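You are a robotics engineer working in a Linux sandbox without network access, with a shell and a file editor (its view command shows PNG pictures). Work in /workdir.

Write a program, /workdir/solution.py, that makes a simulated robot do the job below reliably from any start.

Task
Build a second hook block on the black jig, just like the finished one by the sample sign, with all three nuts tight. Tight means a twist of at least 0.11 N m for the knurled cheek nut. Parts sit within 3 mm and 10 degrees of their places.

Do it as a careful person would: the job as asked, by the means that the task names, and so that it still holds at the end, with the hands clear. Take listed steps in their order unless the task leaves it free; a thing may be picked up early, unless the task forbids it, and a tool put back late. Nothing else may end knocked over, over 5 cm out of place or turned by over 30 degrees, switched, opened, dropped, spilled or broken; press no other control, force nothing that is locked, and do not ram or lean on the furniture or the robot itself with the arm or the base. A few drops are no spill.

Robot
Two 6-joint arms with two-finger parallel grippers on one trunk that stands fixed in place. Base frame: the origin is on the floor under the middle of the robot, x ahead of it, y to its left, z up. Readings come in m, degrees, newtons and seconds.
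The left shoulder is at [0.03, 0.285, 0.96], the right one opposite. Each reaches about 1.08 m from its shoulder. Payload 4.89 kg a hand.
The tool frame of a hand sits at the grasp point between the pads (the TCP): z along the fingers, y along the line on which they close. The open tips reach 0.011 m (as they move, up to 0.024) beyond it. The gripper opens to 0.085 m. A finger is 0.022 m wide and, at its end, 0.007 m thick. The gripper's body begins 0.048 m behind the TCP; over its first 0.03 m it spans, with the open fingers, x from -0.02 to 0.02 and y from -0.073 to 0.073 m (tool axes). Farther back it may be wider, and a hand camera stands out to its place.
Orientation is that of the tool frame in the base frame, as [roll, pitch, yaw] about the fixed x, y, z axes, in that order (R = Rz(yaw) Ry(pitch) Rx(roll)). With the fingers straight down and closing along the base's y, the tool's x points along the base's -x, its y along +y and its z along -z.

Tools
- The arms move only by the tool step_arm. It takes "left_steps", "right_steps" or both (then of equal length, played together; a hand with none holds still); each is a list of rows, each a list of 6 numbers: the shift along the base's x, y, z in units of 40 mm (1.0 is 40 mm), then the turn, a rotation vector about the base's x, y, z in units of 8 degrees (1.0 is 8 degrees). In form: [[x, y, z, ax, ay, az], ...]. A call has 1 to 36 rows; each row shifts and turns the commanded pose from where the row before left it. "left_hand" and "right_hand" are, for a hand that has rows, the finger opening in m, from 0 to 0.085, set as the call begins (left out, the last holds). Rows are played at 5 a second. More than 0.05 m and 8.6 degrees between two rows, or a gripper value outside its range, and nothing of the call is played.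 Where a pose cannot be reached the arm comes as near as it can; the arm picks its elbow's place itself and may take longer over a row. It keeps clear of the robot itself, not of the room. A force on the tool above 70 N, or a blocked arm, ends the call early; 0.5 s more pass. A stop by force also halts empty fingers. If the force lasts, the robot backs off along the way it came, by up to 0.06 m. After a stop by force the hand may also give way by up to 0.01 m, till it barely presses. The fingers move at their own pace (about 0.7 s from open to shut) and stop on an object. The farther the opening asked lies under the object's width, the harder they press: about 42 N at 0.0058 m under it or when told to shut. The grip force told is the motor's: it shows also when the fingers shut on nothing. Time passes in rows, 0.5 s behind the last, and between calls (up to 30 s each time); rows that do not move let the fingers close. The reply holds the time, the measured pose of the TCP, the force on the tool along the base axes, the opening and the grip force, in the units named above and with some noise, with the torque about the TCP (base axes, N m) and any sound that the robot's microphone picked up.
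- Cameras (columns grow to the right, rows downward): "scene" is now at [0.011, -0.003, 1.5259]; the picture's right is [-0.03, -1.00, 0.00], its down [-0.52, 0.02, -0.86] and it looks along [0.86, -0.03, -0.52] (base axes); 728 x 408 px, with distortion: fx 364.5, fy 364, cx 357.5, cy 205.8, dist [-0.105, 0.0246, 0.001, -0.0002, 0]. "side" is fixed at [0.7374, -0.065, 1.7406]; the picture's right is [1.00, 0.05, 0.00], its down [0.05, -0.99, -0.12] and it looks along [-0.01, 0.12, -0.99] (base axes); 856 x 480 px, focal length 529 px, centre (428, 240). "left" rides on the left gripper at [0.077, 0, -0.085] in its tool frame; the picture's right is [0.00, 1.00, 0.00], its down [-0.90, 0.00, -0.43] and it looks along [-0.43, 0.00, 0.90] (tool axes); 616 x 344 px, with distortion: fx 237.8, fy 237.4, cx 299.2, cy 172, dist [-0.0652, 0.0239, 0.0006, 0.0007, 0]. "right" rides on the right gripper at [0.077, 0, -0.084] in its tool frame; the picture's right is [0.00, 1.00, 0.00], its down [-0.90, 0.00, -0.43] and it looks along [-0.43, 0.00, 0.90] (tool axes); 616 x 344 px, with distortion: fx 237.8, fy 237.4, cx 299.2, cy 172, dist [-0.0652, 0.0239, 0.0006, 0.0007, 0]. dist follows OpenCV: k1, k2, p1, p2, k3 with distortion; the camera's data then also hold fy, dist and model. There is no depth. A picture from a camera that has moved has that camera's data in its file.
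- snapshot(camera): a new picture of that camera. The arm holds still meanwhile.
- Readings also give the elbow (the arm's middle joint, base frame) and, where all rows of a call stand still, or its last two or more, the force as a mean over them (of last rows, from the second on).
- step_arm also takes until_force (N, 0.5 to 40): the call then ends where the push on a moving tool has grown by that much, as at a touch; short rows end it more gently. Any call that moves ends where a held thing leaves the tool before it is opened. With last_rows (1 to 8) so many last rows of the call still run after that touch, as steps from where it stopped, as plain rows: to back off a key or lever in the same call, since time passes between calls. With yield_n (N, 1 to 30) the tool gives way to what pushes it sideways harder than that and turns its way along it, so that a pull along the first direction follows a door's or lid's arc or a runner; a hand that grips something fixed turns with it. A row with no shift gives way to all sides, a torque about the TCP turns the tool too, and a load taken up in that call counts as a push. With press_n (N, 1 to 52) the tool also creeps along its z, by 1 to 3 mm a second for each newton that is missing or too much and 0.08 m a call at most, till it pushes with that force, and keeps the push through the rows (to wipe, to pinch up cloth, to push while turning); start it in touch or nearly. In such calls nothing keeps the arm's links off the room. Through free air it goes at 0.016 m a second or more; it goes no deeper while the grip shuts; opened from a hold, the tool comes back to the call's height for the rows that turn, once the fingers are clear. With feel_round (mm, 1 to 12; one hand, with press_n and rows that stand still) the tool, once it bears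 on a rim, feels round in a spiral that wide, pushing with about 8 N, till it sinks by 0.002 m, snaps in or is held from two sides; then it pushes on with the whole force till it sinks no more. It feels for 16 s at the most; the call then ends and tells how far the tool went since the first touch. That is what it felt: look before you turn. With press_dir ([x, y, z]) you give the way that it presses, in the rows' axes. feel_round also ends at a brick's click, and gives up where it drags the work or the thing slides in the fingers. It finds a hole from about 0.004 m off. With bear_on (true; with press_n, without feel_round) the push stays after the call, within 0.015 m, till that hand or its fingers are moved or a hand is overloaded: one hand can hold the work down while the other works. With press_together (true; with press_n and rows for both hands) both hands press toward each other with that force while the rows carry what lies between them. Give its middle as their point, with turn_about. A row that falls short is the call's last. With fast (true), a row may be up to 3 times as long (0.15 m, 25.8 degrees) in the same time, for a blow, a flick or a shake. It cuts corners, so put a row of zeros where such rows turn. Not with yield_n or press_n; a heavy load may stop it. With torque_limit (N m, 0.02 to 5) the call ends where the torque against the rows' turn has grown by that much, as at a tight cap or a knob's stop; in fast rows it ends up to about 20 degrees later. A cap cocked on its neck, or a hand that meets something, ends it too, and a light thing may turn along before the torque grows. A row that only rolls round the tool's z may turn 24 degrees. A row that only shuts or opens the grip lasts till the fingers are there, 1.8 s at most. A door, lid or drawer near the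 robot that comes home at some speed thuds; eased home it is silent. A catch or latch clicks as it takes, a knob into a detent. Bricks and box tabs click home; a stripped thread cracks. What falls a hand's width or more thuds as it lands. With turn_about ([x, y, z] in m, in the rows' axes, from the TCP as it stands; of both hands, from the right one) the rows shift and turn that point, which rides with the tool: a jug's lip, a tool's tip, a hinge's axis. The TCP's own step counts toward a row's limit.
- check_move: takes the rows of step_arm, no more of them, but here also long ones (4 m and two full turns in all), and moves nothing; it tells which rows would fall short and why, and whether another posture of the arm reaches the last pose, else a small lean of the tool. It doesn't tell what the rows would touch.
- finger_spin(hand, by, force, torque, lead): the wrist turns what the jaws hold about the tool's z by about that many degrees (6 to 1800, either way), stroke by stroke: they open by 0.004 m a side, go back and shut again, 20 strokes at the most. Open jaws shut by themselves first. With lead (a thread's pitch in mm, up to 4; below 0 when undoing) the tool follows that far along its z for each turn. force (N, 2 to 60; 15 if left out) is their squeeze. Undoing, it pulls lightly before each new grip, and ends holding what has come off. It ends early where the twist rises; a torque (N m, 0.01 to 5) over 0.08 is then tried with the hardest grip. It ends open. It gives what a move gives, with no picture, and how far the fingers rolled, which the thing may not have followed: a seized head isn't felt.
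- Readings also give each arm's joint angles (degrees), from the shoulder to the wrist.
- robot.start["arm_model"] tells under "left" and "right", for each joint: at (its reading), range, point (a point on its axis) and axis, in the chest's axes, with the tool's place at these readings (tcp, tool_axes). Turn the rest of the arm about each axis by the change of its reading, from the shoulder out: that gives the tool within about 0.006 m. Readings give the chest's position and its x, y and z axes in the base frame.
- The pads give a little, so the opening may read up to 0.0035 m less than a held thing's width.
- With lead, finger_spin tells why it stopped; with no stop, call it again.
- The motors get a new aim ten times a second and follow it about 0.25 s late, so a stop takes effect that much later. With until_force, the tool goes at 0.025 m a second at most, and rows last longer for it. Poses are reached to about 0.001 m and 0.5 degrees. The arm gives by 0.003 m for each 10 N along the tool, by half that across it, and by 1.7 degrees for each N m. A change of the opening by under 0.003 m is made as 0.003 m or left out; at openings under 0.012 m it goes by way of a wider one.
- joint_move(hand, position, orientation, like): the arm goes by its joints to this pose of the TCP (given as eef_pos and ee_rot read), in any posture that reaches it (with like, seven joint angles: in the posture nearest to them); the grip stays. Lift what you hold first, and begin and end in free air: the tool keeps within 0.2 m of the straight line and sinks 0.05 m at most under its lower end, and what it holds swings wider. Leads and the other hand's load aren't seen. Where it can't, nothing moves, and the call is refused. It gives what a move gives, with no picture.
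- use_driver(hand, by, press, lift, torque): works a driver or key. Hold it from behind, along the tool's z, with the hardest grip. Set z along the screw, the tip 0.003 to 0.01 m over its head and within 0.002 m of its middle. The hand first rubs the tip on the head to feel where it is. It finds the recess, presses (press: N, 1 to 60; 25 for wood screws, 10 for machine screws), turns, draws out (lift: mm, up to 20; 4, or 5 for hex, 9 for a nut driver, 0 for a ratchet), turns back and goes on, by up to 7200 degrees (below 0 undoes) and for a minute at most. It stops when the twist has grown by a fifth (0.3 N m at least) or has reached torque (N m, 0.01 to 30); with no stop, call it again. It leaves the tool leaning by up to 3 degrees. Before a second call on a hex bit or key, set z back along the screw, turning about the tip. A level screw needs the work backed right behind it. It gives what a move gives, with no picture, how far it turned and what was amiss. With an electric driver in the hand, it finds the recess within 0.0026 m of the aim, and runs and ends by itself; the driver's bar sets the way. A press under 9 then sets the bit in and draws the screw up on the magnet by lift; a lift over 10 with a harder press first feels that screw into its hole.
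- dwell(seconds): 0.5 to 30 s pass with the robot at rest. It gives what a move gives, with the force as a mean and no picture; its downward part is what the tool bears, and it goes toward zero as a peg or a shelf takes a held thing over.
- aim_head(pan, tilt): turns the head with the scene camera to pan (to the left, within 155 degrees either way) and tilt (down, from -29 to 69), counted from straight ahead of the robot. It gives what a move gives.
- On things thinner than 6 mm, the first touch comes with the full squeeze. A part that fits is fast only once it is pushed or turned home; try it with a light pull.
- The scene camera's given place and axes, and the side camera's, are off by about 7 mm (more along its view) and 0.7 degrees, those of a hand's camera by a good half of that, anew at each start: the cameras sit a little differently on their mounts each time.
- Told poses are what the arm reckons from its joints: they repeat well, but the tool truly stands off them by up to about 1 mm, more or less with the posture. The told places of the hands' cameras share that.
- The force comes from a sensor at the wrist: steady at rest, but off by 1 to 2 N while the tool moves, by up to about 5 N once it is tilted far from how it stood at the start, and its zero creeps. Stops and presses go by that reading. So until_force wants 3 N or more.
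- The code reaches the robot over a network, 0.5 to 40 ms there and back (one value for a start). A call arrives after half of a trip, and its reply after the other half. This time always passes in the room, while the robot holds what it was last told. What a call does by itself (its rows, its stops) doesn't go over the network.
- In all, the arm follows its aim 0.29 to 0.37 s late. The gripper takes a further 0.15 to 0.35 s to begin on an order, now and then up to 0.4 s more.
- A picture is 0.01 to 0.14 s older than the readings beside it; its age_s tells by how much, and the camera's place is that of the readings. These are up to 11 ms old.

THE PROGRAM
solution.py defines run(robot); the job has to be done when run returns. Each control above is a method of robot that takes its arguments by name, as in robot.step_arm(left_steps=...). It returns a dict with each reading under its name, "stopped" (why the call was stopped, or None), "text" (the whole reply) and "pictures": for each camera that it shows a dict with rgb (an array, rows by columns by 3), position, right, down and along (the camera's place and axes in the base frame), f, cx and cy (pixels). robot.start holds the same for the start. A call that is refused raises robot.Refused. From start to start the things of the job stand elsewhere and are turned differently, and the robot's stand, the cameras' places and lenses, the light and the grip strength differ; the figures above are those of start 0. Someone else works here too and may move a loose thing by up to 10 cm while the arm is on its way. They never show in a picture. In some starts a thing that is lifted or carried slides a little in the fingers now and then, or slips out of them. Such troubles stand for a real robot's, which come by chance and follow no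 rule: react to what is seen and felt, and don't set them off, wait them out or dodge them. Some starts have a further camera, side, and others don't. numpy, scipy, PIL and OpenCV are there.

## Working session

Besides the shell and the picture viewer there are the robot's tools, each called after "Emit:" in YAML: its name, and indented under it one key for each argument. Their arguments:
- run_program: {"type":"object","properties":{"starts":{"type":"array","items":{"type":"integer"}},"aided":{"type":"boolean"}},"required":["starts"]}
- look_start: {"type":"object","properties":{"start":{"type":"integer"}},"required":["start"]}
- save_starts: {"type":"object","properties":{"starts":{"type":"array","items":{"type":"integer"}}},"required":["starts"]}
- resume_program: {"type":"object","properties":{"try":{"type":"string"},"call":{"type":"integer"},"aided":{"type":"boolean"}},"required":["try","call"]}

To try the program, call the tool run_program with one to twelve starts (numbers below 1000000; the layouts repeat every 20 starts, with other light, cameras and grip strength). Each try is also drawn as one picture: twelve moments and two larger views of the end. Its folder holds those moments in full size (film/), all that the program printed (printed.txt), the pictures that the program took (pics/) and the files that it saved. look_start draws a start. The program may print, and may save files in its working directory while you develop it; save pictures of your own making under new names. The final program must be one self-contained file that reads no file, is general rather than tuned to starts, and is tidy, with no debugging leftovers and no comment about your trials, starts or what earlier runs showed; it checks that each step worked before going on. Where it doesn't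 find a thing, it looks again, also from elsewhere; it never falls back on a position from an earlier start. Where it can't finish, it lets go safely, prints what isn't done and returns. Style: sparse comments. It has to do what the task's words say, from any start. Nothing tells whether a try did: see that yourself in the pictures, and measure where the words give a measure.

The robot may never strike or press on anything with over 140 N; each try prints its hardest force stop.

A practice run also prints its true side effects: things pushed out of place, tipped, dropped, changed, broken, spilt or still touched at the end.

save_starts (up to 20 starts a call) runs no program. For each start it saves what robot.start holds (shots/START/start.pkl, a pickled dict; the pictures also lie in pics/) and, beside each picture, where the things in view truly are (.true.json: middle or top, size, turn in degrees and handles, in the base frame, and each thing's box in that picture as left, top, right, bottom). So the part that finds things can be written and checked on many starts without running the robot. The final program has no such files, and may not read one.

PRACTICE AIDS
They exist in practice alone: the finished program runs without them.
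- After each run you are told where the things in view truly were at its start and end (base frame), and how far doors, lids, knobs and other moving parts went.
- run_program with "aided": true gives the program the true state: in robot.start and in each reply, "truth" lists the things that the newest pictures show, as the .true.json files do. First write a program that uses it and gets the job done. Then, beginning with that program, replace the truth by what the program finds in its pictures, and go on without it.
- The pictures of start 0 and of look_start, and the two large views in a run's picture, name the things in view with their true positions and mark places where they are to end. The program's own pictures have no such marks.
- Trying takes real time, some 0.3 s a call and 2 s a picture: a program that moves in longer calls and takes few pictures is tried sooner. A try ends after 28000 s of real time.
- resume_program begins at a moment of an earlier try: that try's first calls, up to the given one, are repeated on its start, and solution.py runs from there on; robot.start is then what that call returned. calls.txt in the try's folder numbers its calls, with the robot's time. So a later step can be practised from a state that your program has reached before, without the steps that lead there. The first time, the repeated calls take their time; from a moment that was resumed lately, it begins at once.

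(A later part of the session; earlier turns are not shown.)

Emit:
run_program:
  starts: [200,201,202,203,204,205,206,207,208,209,210,211]

```text
start 200: the program ran to its end; ended at 1325 s after 782 calls; force stops 0; side effects: none; picture: runs/032_start200/film.png
truly, at the start (base frame, m): small cream sheave middle [0.853, 0.284, 0.772], turned -164.0 degrees; large teal sheave middle [0.905, 0.078, 0.772], turned 29.0 degrees; hook spacer middle [0.801, 0.146, 0.764], turned -151.0 degrees; red hook middle [0.733, 0.145, 0.764], turned 73.0 degrees; hook spacer middle [0.822, 0.185, 0.764], turned -27.0 degrees; front cheek middle [0.784, -0.004, 0.77], turned -73.0 degrees; knurled cheek nut middle [0.874, -0.188, 0.765], turned -73.0 degrees; knurled cheek nut middle [0.769, -0.205, 0.765], turned 35.0 degrees; knurled cheek nut middle [0.76, -0.282, 0.765], turned -33.0 degrees; finished hook block middle [0.855, -0.309, 0.779], turned -90.0 degrees; sample sign middle [0.925, -0.305, 0.773], turned -90.0 degrees
truly, at the end (base frame, m): small cream sheave middle [0.881, -0.017, 0.788], turned -165.0 degrees; large teal sheave middle [0.88, -0.063, 0.788], turned -1.0 degrees; hook spacer middle [0.879, -0.117, 0.78], turned -122.0 degrees; red hook middle [0.879, -0.138, 0.788], turned -90.0 degrees; hook spacer middle [0.879, -0.117, 0.796], turned 16.0 degrees; front cheek middle [0.88, -0.065, 0.801], turned -91.0 degrees; knurled cheek nut middle [0.879, -0.117, 0.807], turned -169.0 degrees; knurled cheek nut middle [0.88, -0.063, 0.808], turned 34.0 degrees; knurled cheek nut middle [0.881, -0.017, 0.808], turned -18.0 degrees
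truly, parts that move: zero button slides from 0 (shut) to 3 (open) mm: -0 at the start, -0 to -0 on the way, -0 at the end; tachometer spindle turns from 0 (shut) to 360 (open) degrees: -0 at the start, -0 to -0 on the way, -0 at the end; tachometer pointer turns from 0 (shut) to 270 (open) degrees: 0 at the start, 0 to 0 on the way, 0 at the end; kitchen scale tare button slides from 0 (shut) to 2 (open) mm: -0 at the start, -0 to -0 on the way, -0 at the end; smooth black clockwork motor winding square turns from 0 (shut) to -360 (open) degrees: 0 at the start, 0 to 0 on the way, 0 at the end; smooth black clockwork motor drive shaft turns from 0 (shut) to 360 (open) degrees: 0 at the start, 0 to 0 on the way, 0 at the end; smooth black motor brake lever turns from 0 (shut) to -22 (open) degrees: 0 at the start, 0 to 0 on the way, 0 at the end; electric motor reversing lever turns from 0 (shut) to 28 (open) degrees: 0 at the start, 0 to 0 on the way, 0 at the end
The hook block is built: hook end nut at 0.21 N m, middle nut at 0.21 N m, wide end nut at 0.24 N m

start 201: the program ran to its end; ended at 1831 s after 1010 calls; force stops 0; side effects: none; picture: runs/032_start201/film.png
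truly, at the start (base frame, m): small cream sheave middle [0.802, 0.266, 0.772], turned 156.0 degrees; large teal sheave middle [0.942, 0.249, 0.772], turned -145.0 degrees; hook spacer middle [0.764, 0.067, 0.764], turned 101.0 degrees; red hook middle [0.768, 0.201, 0.764], turned 91.0 degrees; hook spacer middle [0.882, 0.147, 0.764], turned -32.0 degrees; front cheek middle [0.848, 0.024, 0.77], turned -82.0 degrees; knurled cheek nut middle [0.778, -0.071, 0.765], turned -93.0 degrees; knurled cheek nut middle [0.864, -0.112, 0.765], turned 128.0 degrees; knurled cheek nut middle [0.816, -0.309, 0.765], turned -43.0 degrees
truly, at the end (base frame, m): small cream sheave middle [0.931, 0.032, 0.788], turned 123.0 degrees; large teal sheave middle [0.93, -0.014, 0.788], turned -176.0 degrees; hook spacer middle [0.929, -0.067, 0.78], turned 83.0 degrees; red hook middle [0.929, -0.089, 0.788], turned -90.0 degrees; hook spacer middle [0.929, -0.068, 0.796], turned -79.0 degrees; front cheek middle [0.93, -0.016, 0.801], turned -91.0 degrees; knurled cheek nut middle [0.93, -0.014, 0.808], turned -95.0 degrees; knurled cheek nut middle [0.931, 0.032, 0.808], turned 117.0 degrees; knurled cheek nut middle [0.929, -0.068, 0.807], turned -83.0 degrees
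truly, parts that move: zero button slides from 0 (shut) to 3 (open) mm: -0 at the start, -0 to -0 on the way, -0 at the end; tachometer spindle turns from 0 (shut) to 360 (open) degrees: -0 at the start, -0 to -0 on the way, -0 at the end; tachometer pointer turns from 0 (shut) to 270 (open) degrees: 0 at the start, 0 to 0 on the way, 0 at the end; kitchen scale tare button slides from 0 (shut) to 2 (open) mm: -0 at the start, -0 to -0 on the way, -0 at the end; smooth black clockwork motor winding square turns from 0 (shut) to -360 (open) degrees: 0 at the start, 0 to 0 on the way, 0 at the end; smooth black clockwork motor drive shaft turns from 0 (shut) to 360 (open) degrees: 0 at the start, 0 to 0 on the way, 0 at the end
Trying again: the bench was not felt where it was seen
Trying again: the spacer is not where it was seen
The hook block is built: hook end nut at 0.20 N m, middle nut at 0.23 N m, wide end nut at 0.20 N m

start 202: the program ran to its end; ended at 1256 s after 745 calls; force stops 0; side effects: none; picture: runs/032_start202/film.png
truly, at the start (base frame, m): small cream sheave middle [0.864, 0.046, 0.772], turned -130.0 degrees; large teal sheave middle [0.93, 0.079, 0.772], turned -91.0 degrees; hook spacer middle [0.95, 0.184, 0.764], turned 36.0 degrees; red hook middle [0.873, 0.143, 0.764], turned -19.0 degrees; hook spacer middle [0.94, 0.24, 0.764], turned -100.0 degrees; front cheek middle [0.743, 0.078, 0.77], turned -114.0 degrees; knurled cheek nut middle [0.646, -0.015, 0.765], turned 73.0 degrees; knurled cheek nut middle [0.676, -0.151, 0.765], turned -152.0 degrees; knurled cheek nut middle [0.55, -0.063, 0.765], turned -163.0 degrees; finished hook block middle [0.563, -0.222, 0.779], turned -135.0 degrees;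 cheek rest middle [0.741, 0.075, 0.764], turned -114.0 degrees; sample sign middle [0.615, -0.269, 0.773], turned -135.0 degrees; kitchen scale tare button middle [0.597, -0.371, 0.779], slid to -0.0 (shut 0.0, open 0.002); broken mainspring middle [0.709, -0.254, 0.764], turned -135.0 degrees; pinned back cheek middle [0.752, -0.068, 0.793], turned -135.0 degrees; iron assembly jig middle [0.752, -0.068, 0.769], turned -135.0 degrees
truly, at the end (base frame, m): small cream sheave middle [0.787, -0.033, 0.788], turned -116.0 degrees; large teal sheave middle [0.755, -0.066, 0.788], turned -62.0 degrees; hook spacer middle [0.716, -0.103, 0.796], turned 78.0 degrees; red hook middle [0.701, -0.118, 0.788], turned -135.0 degrees; hook spacer middle [0.716, -0.103, 0.78], turned -87.0 degrees; front cheek middle [0.753, -0.067, 0.801], turned -136.0 degrees; knurled cheek nut middle [0.787, -0.034, 0.808], turned 73.0 degrees; knurled cheek nut middle [0.716, -0.103, 0.807], turned 108.0 degrees; knurled cheek nut middle [0.754, -0.066, 0.808], turned -165.0 degrees; kitchen scale tare button middle [0.597, -0.371, 0.779], slid to -0.0 (shut 0.0, open 0.002); finished hook block middle [0.563, -0.222, 0.779], turned -135.0 degrees; sample sign middle [0.615, -0.269, 0.773], turned -135.0 degrees; kitchen scale middle [0.697, -0.392, 0.769], turned -135.0 degrees; broken mainspring middle [0.709, -0.254, 0.764], turned -135.0 degrees
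truly, parts that move: kitchen scale tare button slides from 0 (shut) to 2 (open) mm: -0 at the start, -0 to -0 on the way, -0 at the end; zero button slides from 0 (shut) to 3 (open) mm: -0 at the start, -0 to -0 on the way, -0 at the end; tachometer spindle turns from 0 (shut) to 360 (open) degrees: -0 at the start, -0 to -0 on the way, -0 at the end; tachometer pointer turns from 0 (shut) to 270 (open) degrees: 0 at the start, 0 to 0 on the way, 0 at the end; smooth black clockwork motor winding square turns from 0 (shut) to -360 (open) degrees: 0 at the start, 0 to 0 on the way, 0 at the end
The hook block is built: hook end nut at 0.26 N m, middle nut at 0.25 N m, wide end nut at 0.23 N m

start 203: the program ran to its end; ended at 1138 s after 678 calls; force stops 0; side effects: none; picture: runs/032_start203/film.png
truly, at the start (base frame, m): small cream sheave middle [0.872, -0.021, 0.772], turned -159.0 degrees; large teal sheave middle [0.944, 0.036, 0.772], turned -136.0 degrees; hook spacer middle [0.849, 0.1, 0.764], turned 176.0 degrees; red hook middle [0.752, 0.084, 0.764], turned 22.0 degrees; hook spacer middle [0.862, 0.044, 0.764], turned -72.0 degrees; front cheek middle [0.755, -0.008, 0.77], turned -130.0 degrees; knurled cheek nut middle [0.532, -0.144, 0.765], turned 141.0 degrees; knurled cheek nut middle [0.569, -0.199, 0.765], turned 138.0 degrees; knurled cheek nut middle [0.447, -0.258, 0.765], turned 124.0 degrees; finished hook block middle [0.563, -0.293, 0.779], turned -135.0 degrees; sample sign middle [0.615, -0.339, 0.773], turned -135.0 degrees; kitchen scale tare button middle [0.597, -0.441, 0.779], slid to -0.0 (shut 0.0, open 0.002); broken mainspring middle [0.709, -0.325, 0.764], turned -135.0 degrees; kitchen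 scale middle [0.697, -0.463, 0.769], turned -135.0 degrees; zero button middle [0.817, -0.315, 0.783], slid to -0.0 (shut 0.0, open 0.003); pinned back cheek middle [0.752, -0.138, 0.793], turned -135.0 degrees
truly, at the end (base frame, m): small cream sheave middle [0.786, -0.104, 0.788], turned -160.0 degrees; large teal sheave middle [0.754, -0.136, 0.788], turned -105.0 degrees; hook spacer middle [0.716, -0.174, 0.78], turned 145.0 degrees; red hook middle [0.701, -0.189, 0.788], turned -135.0 degrees; hook spacer middle [0.716, -0.174, 0.796], turned -11.0 degrees; front cheek middle [0.752, -0.138, 0.801], turned -135.0 degrees; knurled cheek nut middle [0.754, -0.136, 0.808], turned 140.0 degrees; knurled cheek nut middle [0.716, -0.174, 0.807], turned 97.0 degrees; knurled cheek nut middle [0.786, -0.104, 0.808], turned 125.0 degrees; finished hook block middle [0.563, -0.293, 0.779], turned -135.0 degrees; kitchen scale tare button middle [0.597, -0.441, 0.779], slid to -0.0 (shut 0.0, open 0.002); sample sign middle [0.615, -0.339, 0.773], turned -135.0 degrees; kitchen scale middle [0.697, -0.463, 0.769], turned -135.0 degrees; broken mainspring middle [0.709, -0.325, 0.764], turned -135.0 degrees
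truly, parts that move: kitchen scale tare button slides from 0 (shut) to 2 (open) mm: -0 at the start, -0 to -0 on the way, -0 at the end; zero button slides from 0 (shut) to 3 (open) mm: -0 at the start, -0 to -0 on the way, -0 at the end; tachometer spindle turns from 0 (shut) to 360 (open) degrees: -0 at the start, -0 to -0 on the way, -0 at the end; tachometer pointer turns from 0 (shut) to 270 (open) degrees: 0 at the start, 0 to 0 on the way, 0 at the end
The hook block is built: hook end nut at 0.24 N m, middle nut at 0.22 N m, wide end nut at 0.22 N m

start 204: the program ran to its end; ended at 1370 s after 819 calls; force stops 0; side effects: none; picture: runs/032_start204/film.png
truly, at the start (base frame, m): small cream sheave middle [0.646, 0.134, 0.772], turned -58.0 degrees; large teal sheave middle [0.811, 0.083, 0.772], turned 150.0 degrees; hook spacer middle [0.769, 0.009, 0.764], turned 123.0 degrees; red hook middle [0.841, 0.189, 0.764], turned -101.0 degrees; hook spacer middle [0.866, 0.132, 0.764], turned 5.0 degrees; front cheek middle [0.63, 0.028, 0.77], turned -134.0 degrees; knurled cheek nut middle [0.542, -0.06, 0.765], turned -112.0 degrees; knurled cheek nut middle [0.437, -0.082, 0.765], turned 133.0 degrees; knurled cheek nut middle [0.393, -0.208, 0.765], turned -141.0 degrees; finished hook block middle [0.492, -0.222, 0.779], turned -135.0 degrees; sample sign middle [0.544, -0.269, 0.773], turned -135.0 degrees; broken mainspring middle [0.639, -0.254, 0.764], turned -135.0 degrees; zero button middle [0.746, -0.244, 0.783], slid to -0.0 (shut 0.0, open 0.003); kitchen scale tare button middle [0.526, -0.371, 0.779], slid to -0.0 (shut 0.0, open 0.002); pinned back cheek middle [0.682, -0.068, 0.793], turned -135.0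 degrees; kitchen scale middle [0.626, -0.392, 0.769], turned -135.0 degrees
truly, at the end (base frame, m): small cream sheave middle [0.717, -0.033, 0.788], turned -46.0 degrees; large teal sheave middle [0.684, -0.065, 0.788], turned 179.0 degrees; hook spacer middle [0.645, -0.103, 0.78], turned 118.0 degrees; red hook middle [0.629, -0.117, 0.788], turned -140.0 degrees; hook spacer middle [0.644, -0.104, 0.796], turned 55.0 degrees; front cheek middle [0.681, -0.067, 0.801], turned -136.0 degrees; knurled cheek nut middle [0.683, -0.066, 0.807], turned 110.0 degrees; knurled cheek nut middle [0.645, -0.103, 0.807], turned 3.0 degrees; knurled cheek nut middle [0.716, -0.034, 0.807], turned 83.0 degrees; kitchen scale tare button middle [0.526, -0.371, 0.779], slid to -0.0 (shut 0.0, open 0.002); sample sign middle [0.544, -0.269, 0.773], turned -135.0 degrees; finished hook block middle [0.492, -0.222, 0.779], turned -135.0 degrees; kitchen scale middle [0.626, -0.392, 0.769], turned -135.0 degrees; broken mainspring middle [0.639, -0.254, 0.764], turned -135.0 degrees; zero button middle [0.746, -0.244, 0.783], slid to -0.0 (shut 0.0, open 0.003); hand tachometer middle [0.763, -0.233, 0.772], turned 33.0 degrees
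truly, parts that move: zero button slides from 0 (shut) to 3 (open) mm: -0 at the start, -0 to -0 on the way, -0 at the end; kitchen scale tare button slides from 0 (shut) to 2 (open) mm: -0 at the start, -0 to -0 on the way, -0 at the end; tachometer spindle turns from 0 (shut) to 360 (open) degrees: -0 at the start, -0 to -0 on the way, -0 at the end; tachometer pointer turns from 0 (shut) to 270 (open) degrees: 0 at the start, 0 to 0 on the way, 0 at the end
Trying again: the cream sheave has slid in the fingers
The hook block is built: hook end nut at 0.23 N m, middle nut at 0.23 N m, wide end nut at 0.22 N m

start 205: the program ran to its end; ended at 1144 s after 699 calls; force stops 0; side effects: none; picture: runs/032_start205/film.png
truly, at the start (base frame, m): small cream sheave middle [0.902, 0.102, 0.772], turned -121.0 degrees; large teal sheave middle [0.91, 0.204, 0.772], turned -10.0 degrees; hook spacer middle [0.455, -0.11, 0.764], turned -48.0 degrees; red hook middle [0.818, 0.083, 0.764], turned -160.0 degrees; hook spacer middle [0.824, 0.17, 0.764], turned -37.0 degrees; front cheek middle [0.615, 0.018, 0.77], turned -141.0 degrees; knurled cheek nut middle [0.561, -0.103, 0.765], turned 142.0 degrees; knurled cheek nut middle [0.524, -0.033, 0.765], turned -168.0 degrees; knurled cheek nut middle [0.414, -0.164, 0.765], turned -5.0 degrees; sample sign middle [0.545, -0.269, 0.773], turned -135.0 degrees; kitchen scale tare button middle [0.526, -0.37, 0.779], slid to -0.0 (shut 0.0, open 0.002); broken mainspring middle [0.639, -0.254, 0.764], turned -135.0 degrees; cheek rest middle [0.612, 0.015, 0.764], turned -141.0 degrees; kitchen scale middle [0.626, -0.392, 0.769], turned -135.0 degrees; finished hook block middle [0.492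, -0.222, 0.779], turned -135.0 degrees; zero button middle [0.746, -0.244, 0.783], slid to -0.0 (shut 0.0, open 0.003)
truly, at the end (base frame, m): small cream sheave middle [0.717, -0.034, 0.788], turned -122.0 degrees; large teal sheave middle [0.684, -0.066, 0.788], turned 0.0 degrees; hook spacer middle [0.645, -0.103, 0.78], turned -45.0 degrees; red hook middle [0.63, -0.118, 0.788], turned -135.0 degrees; hook spacer middle [0.645, -0.103, 0.796], turned 17.0 degrees; front cheek middle [0.683, -0.067, 0.801], turned -136.0 degrees; knurled cheek nut middle [0.645, -0.103, 0.807], turned 6.0 degrees; knurled cheek nut middle [0.684, -0.066, 0.808], turned -170.0 degrees; knurled cheek nut middle [0.717, -0.034, 0.808], turned -5.0 degrees; kitchen scale tare button middle [0.526, -0.37, 0.779], slid to -0.0 (shut 0.0, open 0.002); sample sign middle [0.545, -0.269, 0.773], turned -135.0 degrees; finished hook block middle [0.492, -0.222, 0.779], turned -135.0 degrees; kitchen scale middle [0.626, -0.392, 0.769], turned -135.0 degrees; broken mainspring middle [0.639, -0.254, 0.764], turned -135.0 degrees; zero button middle [0.746, -0.244, 0.783], slid to -0.0 (shut 0.0, open 0.003); hand tachometer middle [0.763, -0.233, 0.772], turned 33.0 degrees
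truly, parts that move: kitchen scale tare button slides from 0 (shut) to 2 (open) mm: -0 at the start, -0 to -0 on the way, -0 at the end; zero button slides from 0 (shut) to 3 (open) mm: -0 at the start, -0 to -0 on the way, -0 at the end; tachometer spindle turns from 0 (shut) to 360 (open) degrees: -0 at the start, -0 to -0 on the way, -0 at the end; tachometer pointer turns from 0 (shut) to 270 (open) degrees: 0 at the start, 0 to 0 on the way, 0 at the end; smooth black clockwork motor winding square turns from 0 (shut) to -360 (open) degrees: 0 at the start, 0 to 0 on the way, 0 at the end
The hook block is built: hook end nut at 0.22 N m, middle nut at 0.22 N m, wide end nut at 0.22 N m

start 206: the program ran to its end; ended at 1246 s after 762 calls; force stops 0; side effects: none; picture: runs/032_start206/film.png
truly, at the start (base frame, m): small cream sheave middle [0.877, 0.018, 0.772], turned -78.0 degrees; large teal sheave middle [0.9, 0.103, 0.772], turned -102.0 degrees; hook spacer middle [0.633, -0.228, 0.764], turned -106.0 degrees; red hook middle [0.775, 0.104, 0.764], turned 60.0 degrees; hook spacer middle [0.853, 0.149, 0.764], turned 142.0 degrees; front cheek middle [0.66, 0.017, 0.77], turned -124.0 degrees; knurled cheek nut middle [0.628, -0.1, 0.765], turned -114.0 degrees; knurled cheek nut middle [0.531, -0.16, 0.765], turned -141.0 degrees; knurled cheek nut middle [0.459, -0.146, 0.765], turned 5.0 degrees; kitchen scale tare button middle [0.562, -0.406, 0.779], slid to -0.0 (shut 0.0, open 0.002); finished hook block middle [0.528, -0.257, 0.779], turned -135.0 degrees; sample sign middle [0.58, -0.304, 0.773], turned -135.0 degrees; kitchen scale middle [0.661, -0.428, 0.769], turned -135.0 degrees; broken mainspring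 middle [0.674, -0.289, 0.764], turned -135.0 degrees; cheek rest middle [0.658, 0.014, 0.764], turned -124.0 degrees; zero button middle [0.782, -0.279, 0.783], slid to -0.0 (shut 0.0, open 0.003)
truly, at the end (base frame, m): small cream sheave middle [0.752, -0.069, 0.788], turned -63.0 degrees; large teal sheave middle [0.719, -0.101, 0.788], turned -89.0 degrees; hook spacer middle [0.68, -0.138, 0.78], turned -108.0 degrees; red hook middle [0.665, -0.153, 0.788], turned -137.0 degrees; hook spacer middle [0.68, -0.138, 0.796], turned -176.0 degrees; front cheek middle [0.718, -0.102, 0.801], turned -136.0 degrees; knurled cheek nut middle [0.752, -0.069, 0.808], turned -115.0 degrees; knurled cheek nut middle [0.68, -0.139, 0.807], turned 169.0 degrees; knurled cheek nut middle [0.719, -0.101, 0.808], turned 4.0 degrees; kitchen scale tare button middle [0.562, -0.406, 0.779], slid to -0.0 (shut 0.0, open 0.002); finished hook block middle [0.528, -0.257, 0.779], turned -135.0 degrees; sample sign middle [0.58, -0.304, 0.773], turned -135.0 degrees; kitchen scale middle [0.661, -0.428, 0.769], turned -135.0 degrees; broken mainspring middle [0.674, -0.289, 0.764], turned -135.0 degrees; zero button middle [0.782, -0.279, 0.783], slid to -0.0 (shut 0.0, open 0.003)
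truly, parts that move: kitchen scale tare button slides from 0 (shut) to 2 (open) mm: -0 at the start, -0 to -0 on the way, -0 at the end; zero button slides from 0 (shut) to 3 (open) mm: -0 at the start, -0 to -0 on the way, -0 at the end; tachometer spindle turns from 0 (shut) to 360 (open) degrees: -0 at the start, -0 to -0 on the way, -0 at the end; tachometer pointer turns from 0 (shut) to 270 (open) degrees: 0 at the start, 0 to 0 on the way, 0 at the end
The hook block is built: hook end nut at 0.16 N m, middle nut at 0.21 N m, wide end nut at 0.21 N m

start 207: the program ran to its end; ended at 1356 s after 760 calls; force stops 0; side effects: none; picture: runs/032_start207/film.png
truly, at the start (base frame, m): small cream sheave middle [0.87, 0.385, 0.772], turned 70.0 degrees; large teal sheave middle [0.847, 0.224, 0.772], turned 28.0 degrees; hook spacer middle [0.883, 0.325, 0.764], turned -146.0 degrees; red hook middle [0.734, 0.299, 0.764], turned 140.0 degrees; hook spacer middle [0.828, 0.308, 0.764], turned -156.0 degrees; front cheek middle [0.638, 0.234, 0.77], turned -131.0 degrees; knurled cheek nut middle [0.638, 0.152, 0.765], turned -165.0 degrees; knurled cheek nut middle [0.589, 0.078, 0.765], turned -81.0 degrees; knurled cheek nut middle [0.408, -0.031, 0.765], turned 170.0 degrees; finished hook block middle [0.528, -0.045, 0.779], turned -135.0 degrees; sample sign middle [0.58, -0.092, 0.773], turned -135.0 degrees; broken mainspring middle [0.674, -0.077, 0.764], turned -135.0 degrees; cheek rest middle [0.635, 0.231, 0.764], turned -131.0 degrees; kitchen scale tare button middle [0.561, -0.194, 0.779], slid to -0.0 (shut 0.0, open 0.002); pinned back cheek middle [0.717, 0.109, 0.793], turned -135.0 degrees; zero button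 middle [0.782, -0.067, 0.783], slid to -0.0 (shut 0.0, open 0.003)
truly, at the end (base frame, m): small cream sheave middle [0.752, 0.143, 0.788], turned 69.0 degrees; large teal sheave middle [0.719, 0.111, 0.788], turned 27.0 degrees; hook spacer middle [0.68, 0.074, 0.78], turned -148.0 degrees; red hook middle [0.665, 0.059, 0.788], turned -136.0 degrees; hook spacer middle [0.68, 0.073, 0.796], turned -124.0 degrees; front cheek middle [0.717, 0.11, 0.801], turned -136.0 degrees; knurled cheek nut middle [0.719, 0.111, 0.807], turned 67.0 degrees; knurled cheek nut middle [0.752, 0.143, 0.807], turned 153.0 degrees; knurled cheek nut middle [0.68, 0.073, 0.807], turned 39.0 degrees; kitchen scale tare button middle [0.561, -0.194, 0.779], slid to -0.0 (shut 0.0, open 0.002); cheek rest middle [0.635, 0.231, 0.764], turned -131.0 degrees; kitchen scale middle [0.661, -0.216, 0.769], turned -135.0 degrees; sample sign middle [0.58, -0.092, 0.773], turned -135.0 degrees; finished hook block middle [0.528, -0.045, 0.779], turned -135.0 degrees
truly, parts that move: kitchen scale tare button slides from 0 (shut) to 2 (open) mm: -0 at the start, -0 to -0 on the way, -0 at the end; zero button slides from 0 (shut) to 3 (open) mm: -0 at the start, -0 to -0 on the way, -0 at the end; tachometer spindle turns from 0 (shut) to 360 (open) degrees: -0 at the start, -0 to -0 on the way, -0 at the end; tachometer pointer turns from 0 (shut) to 270 (open) degrees: 0 at the start, 0 to 0 on the way, 0 at the end; smooth black clockwork motor winding square turns from 0 (shut) to -360 (open) degrees: 0 at the start, 0 to 0 on the way, 0 at the end; electric motor reversing lever turns from 0 (shut) to 28 (open) degrees: 0 at the start, 0 to 0 on the way, 0 at the end; smooth black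 motor brake lever turns from 0 (shut) to -22 (open) degrees: 0 at the start, 0 to 0 on the way, 0 at the end
Trying again: the spacer has been moved
Trying again: the nut has slid in the fingers
The hook block is built: hook end nut at 0.24 N m, middle nut at 0.23 N m, wide end nut at 0.22 N m

start 208: the program ran to its end; ended at 1410 s after 827 calls; force stops 0; side effects: none; picture: runs/032_start208/film.png
truly, at the start (base frame, m): small cream sheave middle [0.794, 0.216, 0.772], turned 170.0 degrees; large teal sheave middle [0.747, 0.143, 0.772], turned 127.0 degrees; hook spacer middle [0.877, 0.174, 0.764], turned 123.0 degrees; red hook middle [0.69, 0.291, 0.764], turned -109.0 degrees; hook spacer middle [0.735, 0.21, 0.764], turned -135.0 degrees; front cheek middle [0.749, -0.003, 0.77], turned -85.0 degrees; knurled cheek nut middle [0.724, -0.104, 0.765], turned 177.0 degrees; knurled cheek nut middle [0.692, -0.174, 0.765], turned -52.0 degrees; knurled cheek nut middle [0.669, -0.238, 0.765], turned -39.0 degrees; finished hook block middle [0.805, -0.259, 0.779], turned -90.0 degrees; cheek rest middle [0.75, -0.007, 0.764], turned -85.0 degrees; pinned back cheek middle [0.83, -0.016, 0.793], turned -90.0 degrees; iron assembly jig middle [0.83, -0.016, 0.769], turned -90.0 degrees
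truly, at the end (base frame, m): small cream sheave middle [0.831, 0.033, 0.788], turned 136.0 degrees; large teal sheave middle [0.83, -0.013, 0.788], turned 95.0 degrees; hook spacer middle [0.829, -0.067, 0.78], turned 94.0 degrees; red hook middle [0.829, -0.089, 0.788], turned -90.0 degrees; hook spacer middle [0.829, -0.068, 0.796], turned 144.0 degrees; front cheek middle [0.831, -0.015, 0.801], turned -91.0 degrees; knurled cheek nut middle [0.829, -0.067, 0.807], turned 80.0 degrees; knurled cheek nut middle [0.83, -0.013, 0.808], turned -53.0 degrees; knurled cheek nut middle [0.831, 0.033, 0.808], turned -39.0 degrees
truly, parts that move: zero button slides from 0 (shut) to 3 (open) mm: -0 at the start, -0 to -0 on the way, -0 at the end; tachometer spindle turns from 0 (shut) to 360 (open) degrees: -0 at the start, -0 to -0 on the way, -0 at the end; tachometer pointer turns from 0 (shut) to 270 (open) degrees: 0 at the start, 0 to 0 on the way, 0 at the end; kitchen scale tare button slides from 0 (shut) to 2 (open) mm: -0 at the start, -0 to -0 on the way, -0 at the end; smooth black clockwork motor winding square turns from 0 (shut) to -360 (open) degrees: 0 at the start, 0 to 0 on the way, 0 at the end; smooth black clockwork motor drive shaft turns from 0 (shut) to 360 (open) degrees: 0 at the start, 0 to 0 on the way, 0 at the end
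Trying again: a part slipped from the fingers
Trying again: a part slipped from the fingers
Trying again: something is in the hand's way
Trying again: the bench was not felt where it was seen
Trying again: the bench was not felt where it was seen
The hook block is built: hook end nut at 0.22 N m, middle nut at 0.21 N m, wide end nut at 0.21 N m

start 209: the program ran to its end; ended at 1490 s after 911 calls; force stops 0; side effects: none; picture: runs/032_start209/film.png
truly, at the start (base frame, m): small cream sheave middle [0.481, 0.115, 0.772], turned -92.0 degrees; large teal sheave middle [0.725, 0.175, 0.772], turned 72.0 degrees; hook spacer middle [0.867, 0.314, 0.764], turned -134.0 degrees; red hook middle [0.705, 0.258, 0.764], turned 64.0 degrees; hook spacer middle [0.587, 0.191, 0.764], turned -25.0 degrees; front cheek middle [0.587, 0.108, 0.77], turned -144.0 degrees; knurled cheek nut middle [0.463, -0.012, 0.765], turned 66.0 degrees; knurled cheek nut middle [0.424, 0.05, 0.765], turned 87.0 degrees; knurled cheek nut middle [0.327, -0.06, 0.765], turned 125.0 degrees; sample sign middle [0.509, -0.163, 0.773], turned -135.0 degrees; finished hook block middle [0.457, -0.116, 0.779], turned -135.0 degrees; broken mainspring middle [0.603, -0.148, 0.764], turned -135.0 degrees; kitchen scale tare button middle [0.491, -0.264, 0.779], slid to -0.0 (shut 0.0, open 0.002); kitchen scale middle [0.59, -0.286, 0.769], turned -135.0 degrees; zero button middle [0.711, -0.138, 0.783], slid to -0.0 (shut 0.0, open 0.003); hand tachometer middle [0.728, -0.127, 0.772], turned 33.0 degrees
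truly, at the end (base frame, m): small cream sheave middle [0.681, 0.073, 0.788], turned -78.0 degrees; large teal sheave middle [0.648, 0.041, 0.788], turned 89.0 degrees; hook spacer middle [0.609, 0.003, 0.78], turned -135.0 degrees; red hook middle [0.595, -0.012, 0.788], turned -135.0 degrees; hook spacer middle [0.61, 0.003, 0.796], turned 15.0 degrees; front cheek middle [0.647, 0.039, 0.801], turned -136.0 degrees; knurled cheek nut middle [0.648, 0.04, 0.808], turned 64.0 degrees; knurled cheek nut middle [0.61, 0.003, 0.807], turned 39.0 degrees; knurled cheek nut middle [0.681, 0.072, 0.808], turned 125.0 degrees; kitchen scale tare button middle [0.491, -0.264, 0.779], slid to -0.0 (shut 0.0, open 0.002); kitchen scale middle [0.59, -0.286, 0.769], turned -135.0 degrees; sample sign middle [0.509, -0.163, 0.773], turned -135.0 degrees; finished hook block middle [0.457, -0.116, 0.779], turned -135.0 degrees; broken mainspring middle [0.603, -0.148, 0.764], turned -135.0 degrees; cheek rest middle [0.584, 0.105, 0.764], turned -144.0 degrees; zero button middle [0.711, -0.138, 0.783], slid to -0.0 (shut 0.0, open 0.003)
truly, parts that move: kitchen scale tare button slides from 0 (shut) to 2 (open) mm: -0 at the start, -0 to -0 on the way, -0 at the end; zero button slides from 0 (shut) to 3 (open) mm: -0 at the start, -0 to -0 on the way, -0 at the end; tachometer spindle turns from 0 (shut) to 360 (open) degrees: -0 at the start, -0 to -0 on the way, -0 at the end; tachometer pointer turns from 0 (shut) to 270 (open) degrees: 0 at the start, 0 to 0 on the way, 0 at the end; smooth black clockwork motor winding square turns from 0 (shut) to -360 (open) degrees: 0 at the start, 0 to 0 on the way, 0 at the end; electric motor reversing lever turns from 0 (shut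) to 28 (open) degrees: 0 at the start, 0 to 0 on the way, 0 at the end
Trying again: the cream sheave has slid in the fingers
Trying again: the teal sheave has slid in the fingers
The hook block is built: hook end nut at 0.20 N m, middle nut at 0.22 N m, wide end nut at 0.22 N m

start 210: the program ran to its end; ended at 1286 s after 797 calls; force stops 0; side effects: none; picture: runs/032_start210/film.png
truly, at the start (base frame, m): small cream sheave middle [0.831, 0.03, 0.772], turned -5.0 degrees; large teal sheave middle [0.865, 0.104, 0.772], turned -114.0 degrees; hook spacer middle [0.764, 0.128, 0.764], turned 148.0 degrees; red hook middle [0.774, 0.191, 0.764], turned 108.0 degrees; hook spacer middle [0.514, -0.029, 0.764], turned 173.0 degrees; front cheek middle [0.64, 0.092, 0.77], turned -151.0 degrees; knurled cheek nut middle [0.581, -0.005, 0.765], turned -101.0 degrees; knurled cheek nut middle [0.625, -0.029, 0.765], turned -69.0 degrees; knurled cheek nut middle [0.462, -0.087, 0.765], turned 13.0 degrees; broken mainspring middle [0.674, -0.219, 0.764], turned -135.0 degrees; sample sign middle [0.58, -0.233, 0.773], turned -135.0 degrees; zero button middle [0.782, -0.209, 0.783], slid to -0.0 (shut 0.0, open 0.003); finished hook block middle [0.528, -0.187, 0.779], turned -135.0 degrees; kitchen scale tare button middle [0.562, -0.335, 0.779], slid to -0.0 (shut 0.0, open 0.002); kitchen scale middle [0.661, -0.357, 0.769], turned -135.0 degrees; hand tachometer middle [0.798, -0.198, 0.772], turned 33.0 degrees
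truly, at the end (base frame, m): small cream sheave middle [0.752, 0.002, 0.788], turned 10.0 degrees; large teal sheave middle [0.719, -0.03, 0.788], turned -104.0 degrees; hook spacer middle [0.681, -0.067, 0.796], turned -166.0 degrees; red hook middle [0.665, -0.082, 0.788], turned -137.0 degrees; hook spacer middle [0.68, -0.067, 0.78], turned 173.0 degrees; front cheek middle [0.718, -0.031, 0.801], turned -136.0 degrees; knurled cheek nut middle [0.719, -0.03, 0.808], turned -102.0 degrees; knurled cheek nut middle [0.752, 0.002, 0.808], turned -69.0 degrees; knurled cheek nut middle [0.68, -0.068, 0.807], turned -46.0 degrees; kitchen scale tare button middle [0.562, -0.335, 0.779], slid to -0.0 (shut 0.0, open 0.002); sample sign middle [0.58, -0.233, 0.773], turned -135.0 degrees; finished hook block middle [0.528, -0.187, 0.779], turned -135.0 degrees; kitchen scale middle [0.661, -0.357, 0.769], turned -135.0 degrees; broken mainspring middle [0.674, -0.219, 0.764], turned -135.0 degrees; cheek rest middle [0.637, 0.09, 0.764], turned -151.0 degrees
truly, parts that move: zero button slides from 0 (shut) to 3 (open) mm: -0 at the start, -0 to -0 on the way, -0 at the end; kitchen scale tare button slides from 0 (shut) to 2 (open) mm: -0 at the start, -0 to -0 on the way, -0 at the end; tachometer spindle turns from 0 (shut) to 360 (open) degrees: -0 at the start, -0 to -0 on the way, -0 at the end; tachometer pointer turns from 0 (shut) to 270 (open) degrees: 0 at the start, 0 to 0 on the way, 0 at the end
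Trying again: a part slipped from the fingers
The hook block is built: hook end nut at 0.18 N m, middle nut at 0.21 N m, wide end nut at 0.24 N m

start 211: the program ran to its end; ended at 1360 s after 792 calls; force stops 0; side effects: none; picture: runs/032_start211/film.png
truly, at the start (base frame, m): small cream sheave middle [0.636, 0.174, 0.772], turned 120.0 degrees; large teal sheave middle [0.781, 0.098, 0.772], turned 2.0 degrees; hook spacer middle [0.601, 0.04, 0.764], turned 40.0 degrees; red hook middle [0.746, 0.253, 0.764], turned -15.0 degrees; hook spacer middle [0.895, 0.23, 0.764], turned 80.0 degrees; front cheek middle [0.688, 0.135, 0.77], turned -130.0 degrees; knurled cheek nut middle [0.571, 0.076, 0.765], turned 142.0 degrees; knurled cheek nut middle [0.492, -0.009, 0.765], turned 48.0 degrees; knurled cheek nut middle [0.529, 0.097, 0.765], turned 137.0 degrees; finished hook block middle [0.492, -0.151, 0.779], turned -135.0 degrees; sample sign middle [0.545, -0.198, 0.773], turned -135.0 degrees; broken mainspring middle [0.639, -0.183, 0.764], turned -135.0 degrees; cheek rest middle [0.686, 0.132, 0.764], turned -130.0 degrees; kitchen scale tare button middle [0.526, -0.3, 0.779], slid to -0.0 (shut 0.0, open 0.002); pinned back cheek middle [0.682, 0.003, 0.793], turned -135.0 degrees; zero button middle [0.746, -0.173, 0.783], slid to -0.0 (shut 0.0, open 0.003)
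truly, at the end (base frame, m): small cream sheave middle [0.716, 0.037, 0.788], turned 120.0 degrees; large teal sheave middle [0.683, 0.005, 0.788], turned 20.0 degrees; hook spacer middle [0.645, -0.032, 0.78], turned 40.0 degrees; red hook middle [0.629, -0.047, 0.788], turned -136.0 degrees; hook spacer middle [0.644, -0.033, 0.796], turned 123.0 degrees; front cheek middle [0.682, 0.003, 0.801], turned -136.0 degrees; knurled cheek nut middle [0.716, 0.037, 0.807], turned 2.0 degrees; knurled cheek nut middle [0.683, 0.005, 0.807], turned -89.0 degrees; knurled cheek nut middle [0.645, -0.033, 0.807], turned 5.0 degrees; kitchen scale tare button middle [0.526, -0.3, 0.779], slid to -0.0 (shut 0.0, open 0.002); kitchen scale middle [0.626, -0.322, 0.769], turned -135.0 degrees; sample sign middle [0.545, -0.198, 0.773], turned -135.0 degrees; finished hook block middle [0.492, -0.151, 0.779], turned -135.0 degrees; broken mainspring middle [0.639, -0.183, 0.764], turned -135.0 degrees; cheek rest middle [0.685, 0.132, 0.764], turned -130.0 degrees; zero button middle [0.746, -0.173, 0.783], slid to -0.0 (shut 0.0, open 0.003)
truly, parts that move: kitchen scale tare button slides from 0 (shut) to 2 (open) mm: -0 at the start, -0 to -0 on the way, -0 at the end; zero button slides from 0 (shut) to 3 (open) mm: -0 at the start, -0 to -0 on the way, -0 at the end; tachometer spindle turns from 0 (shut) to 360 (open) degrees: -0 at the start, -0 to -0 on the way, -0 at the end; tachometer pointer turns from 0 (shut) to 270 (open) degrees: 0 at the start, 0 to 0 on the way, 0 at the end; electric motor reversing lever turns from 0 (shut) to 28 (open) degrees: 0 at the start, 0 to 0 on the way, 0 at the end; smooth black clockwork motor winding square turns from 0 (shut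) to -360 (open) degrees: 0 at the start, 0 to 0 on the way, 0 at the end
Trying again: the teal sheave is not where it was seen
The hook block is built: hook end nut at 0.22 N m, middle nut at 0.22 N m, wide end nut at 0.22 N m
```

View /workdir/runs/032_start208/film.png

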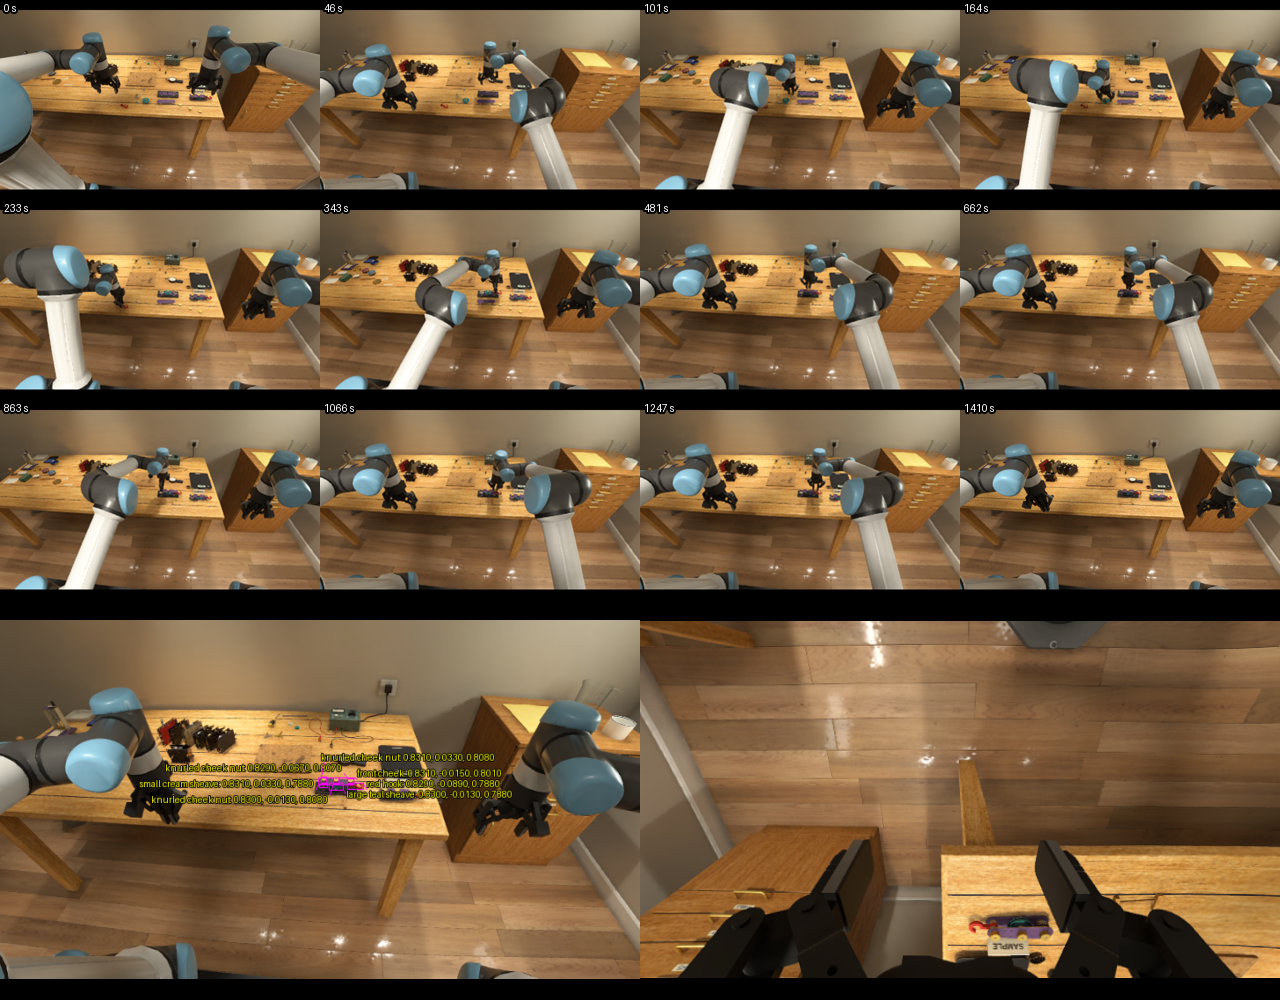

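```bash
cd /workdir; cmp solution.py dev/old/final_a.py && echo same; ls runs/032_start208 | head
```

```text
same
calls.txt
film
film.png
pics
printed.txt
solution.py
```

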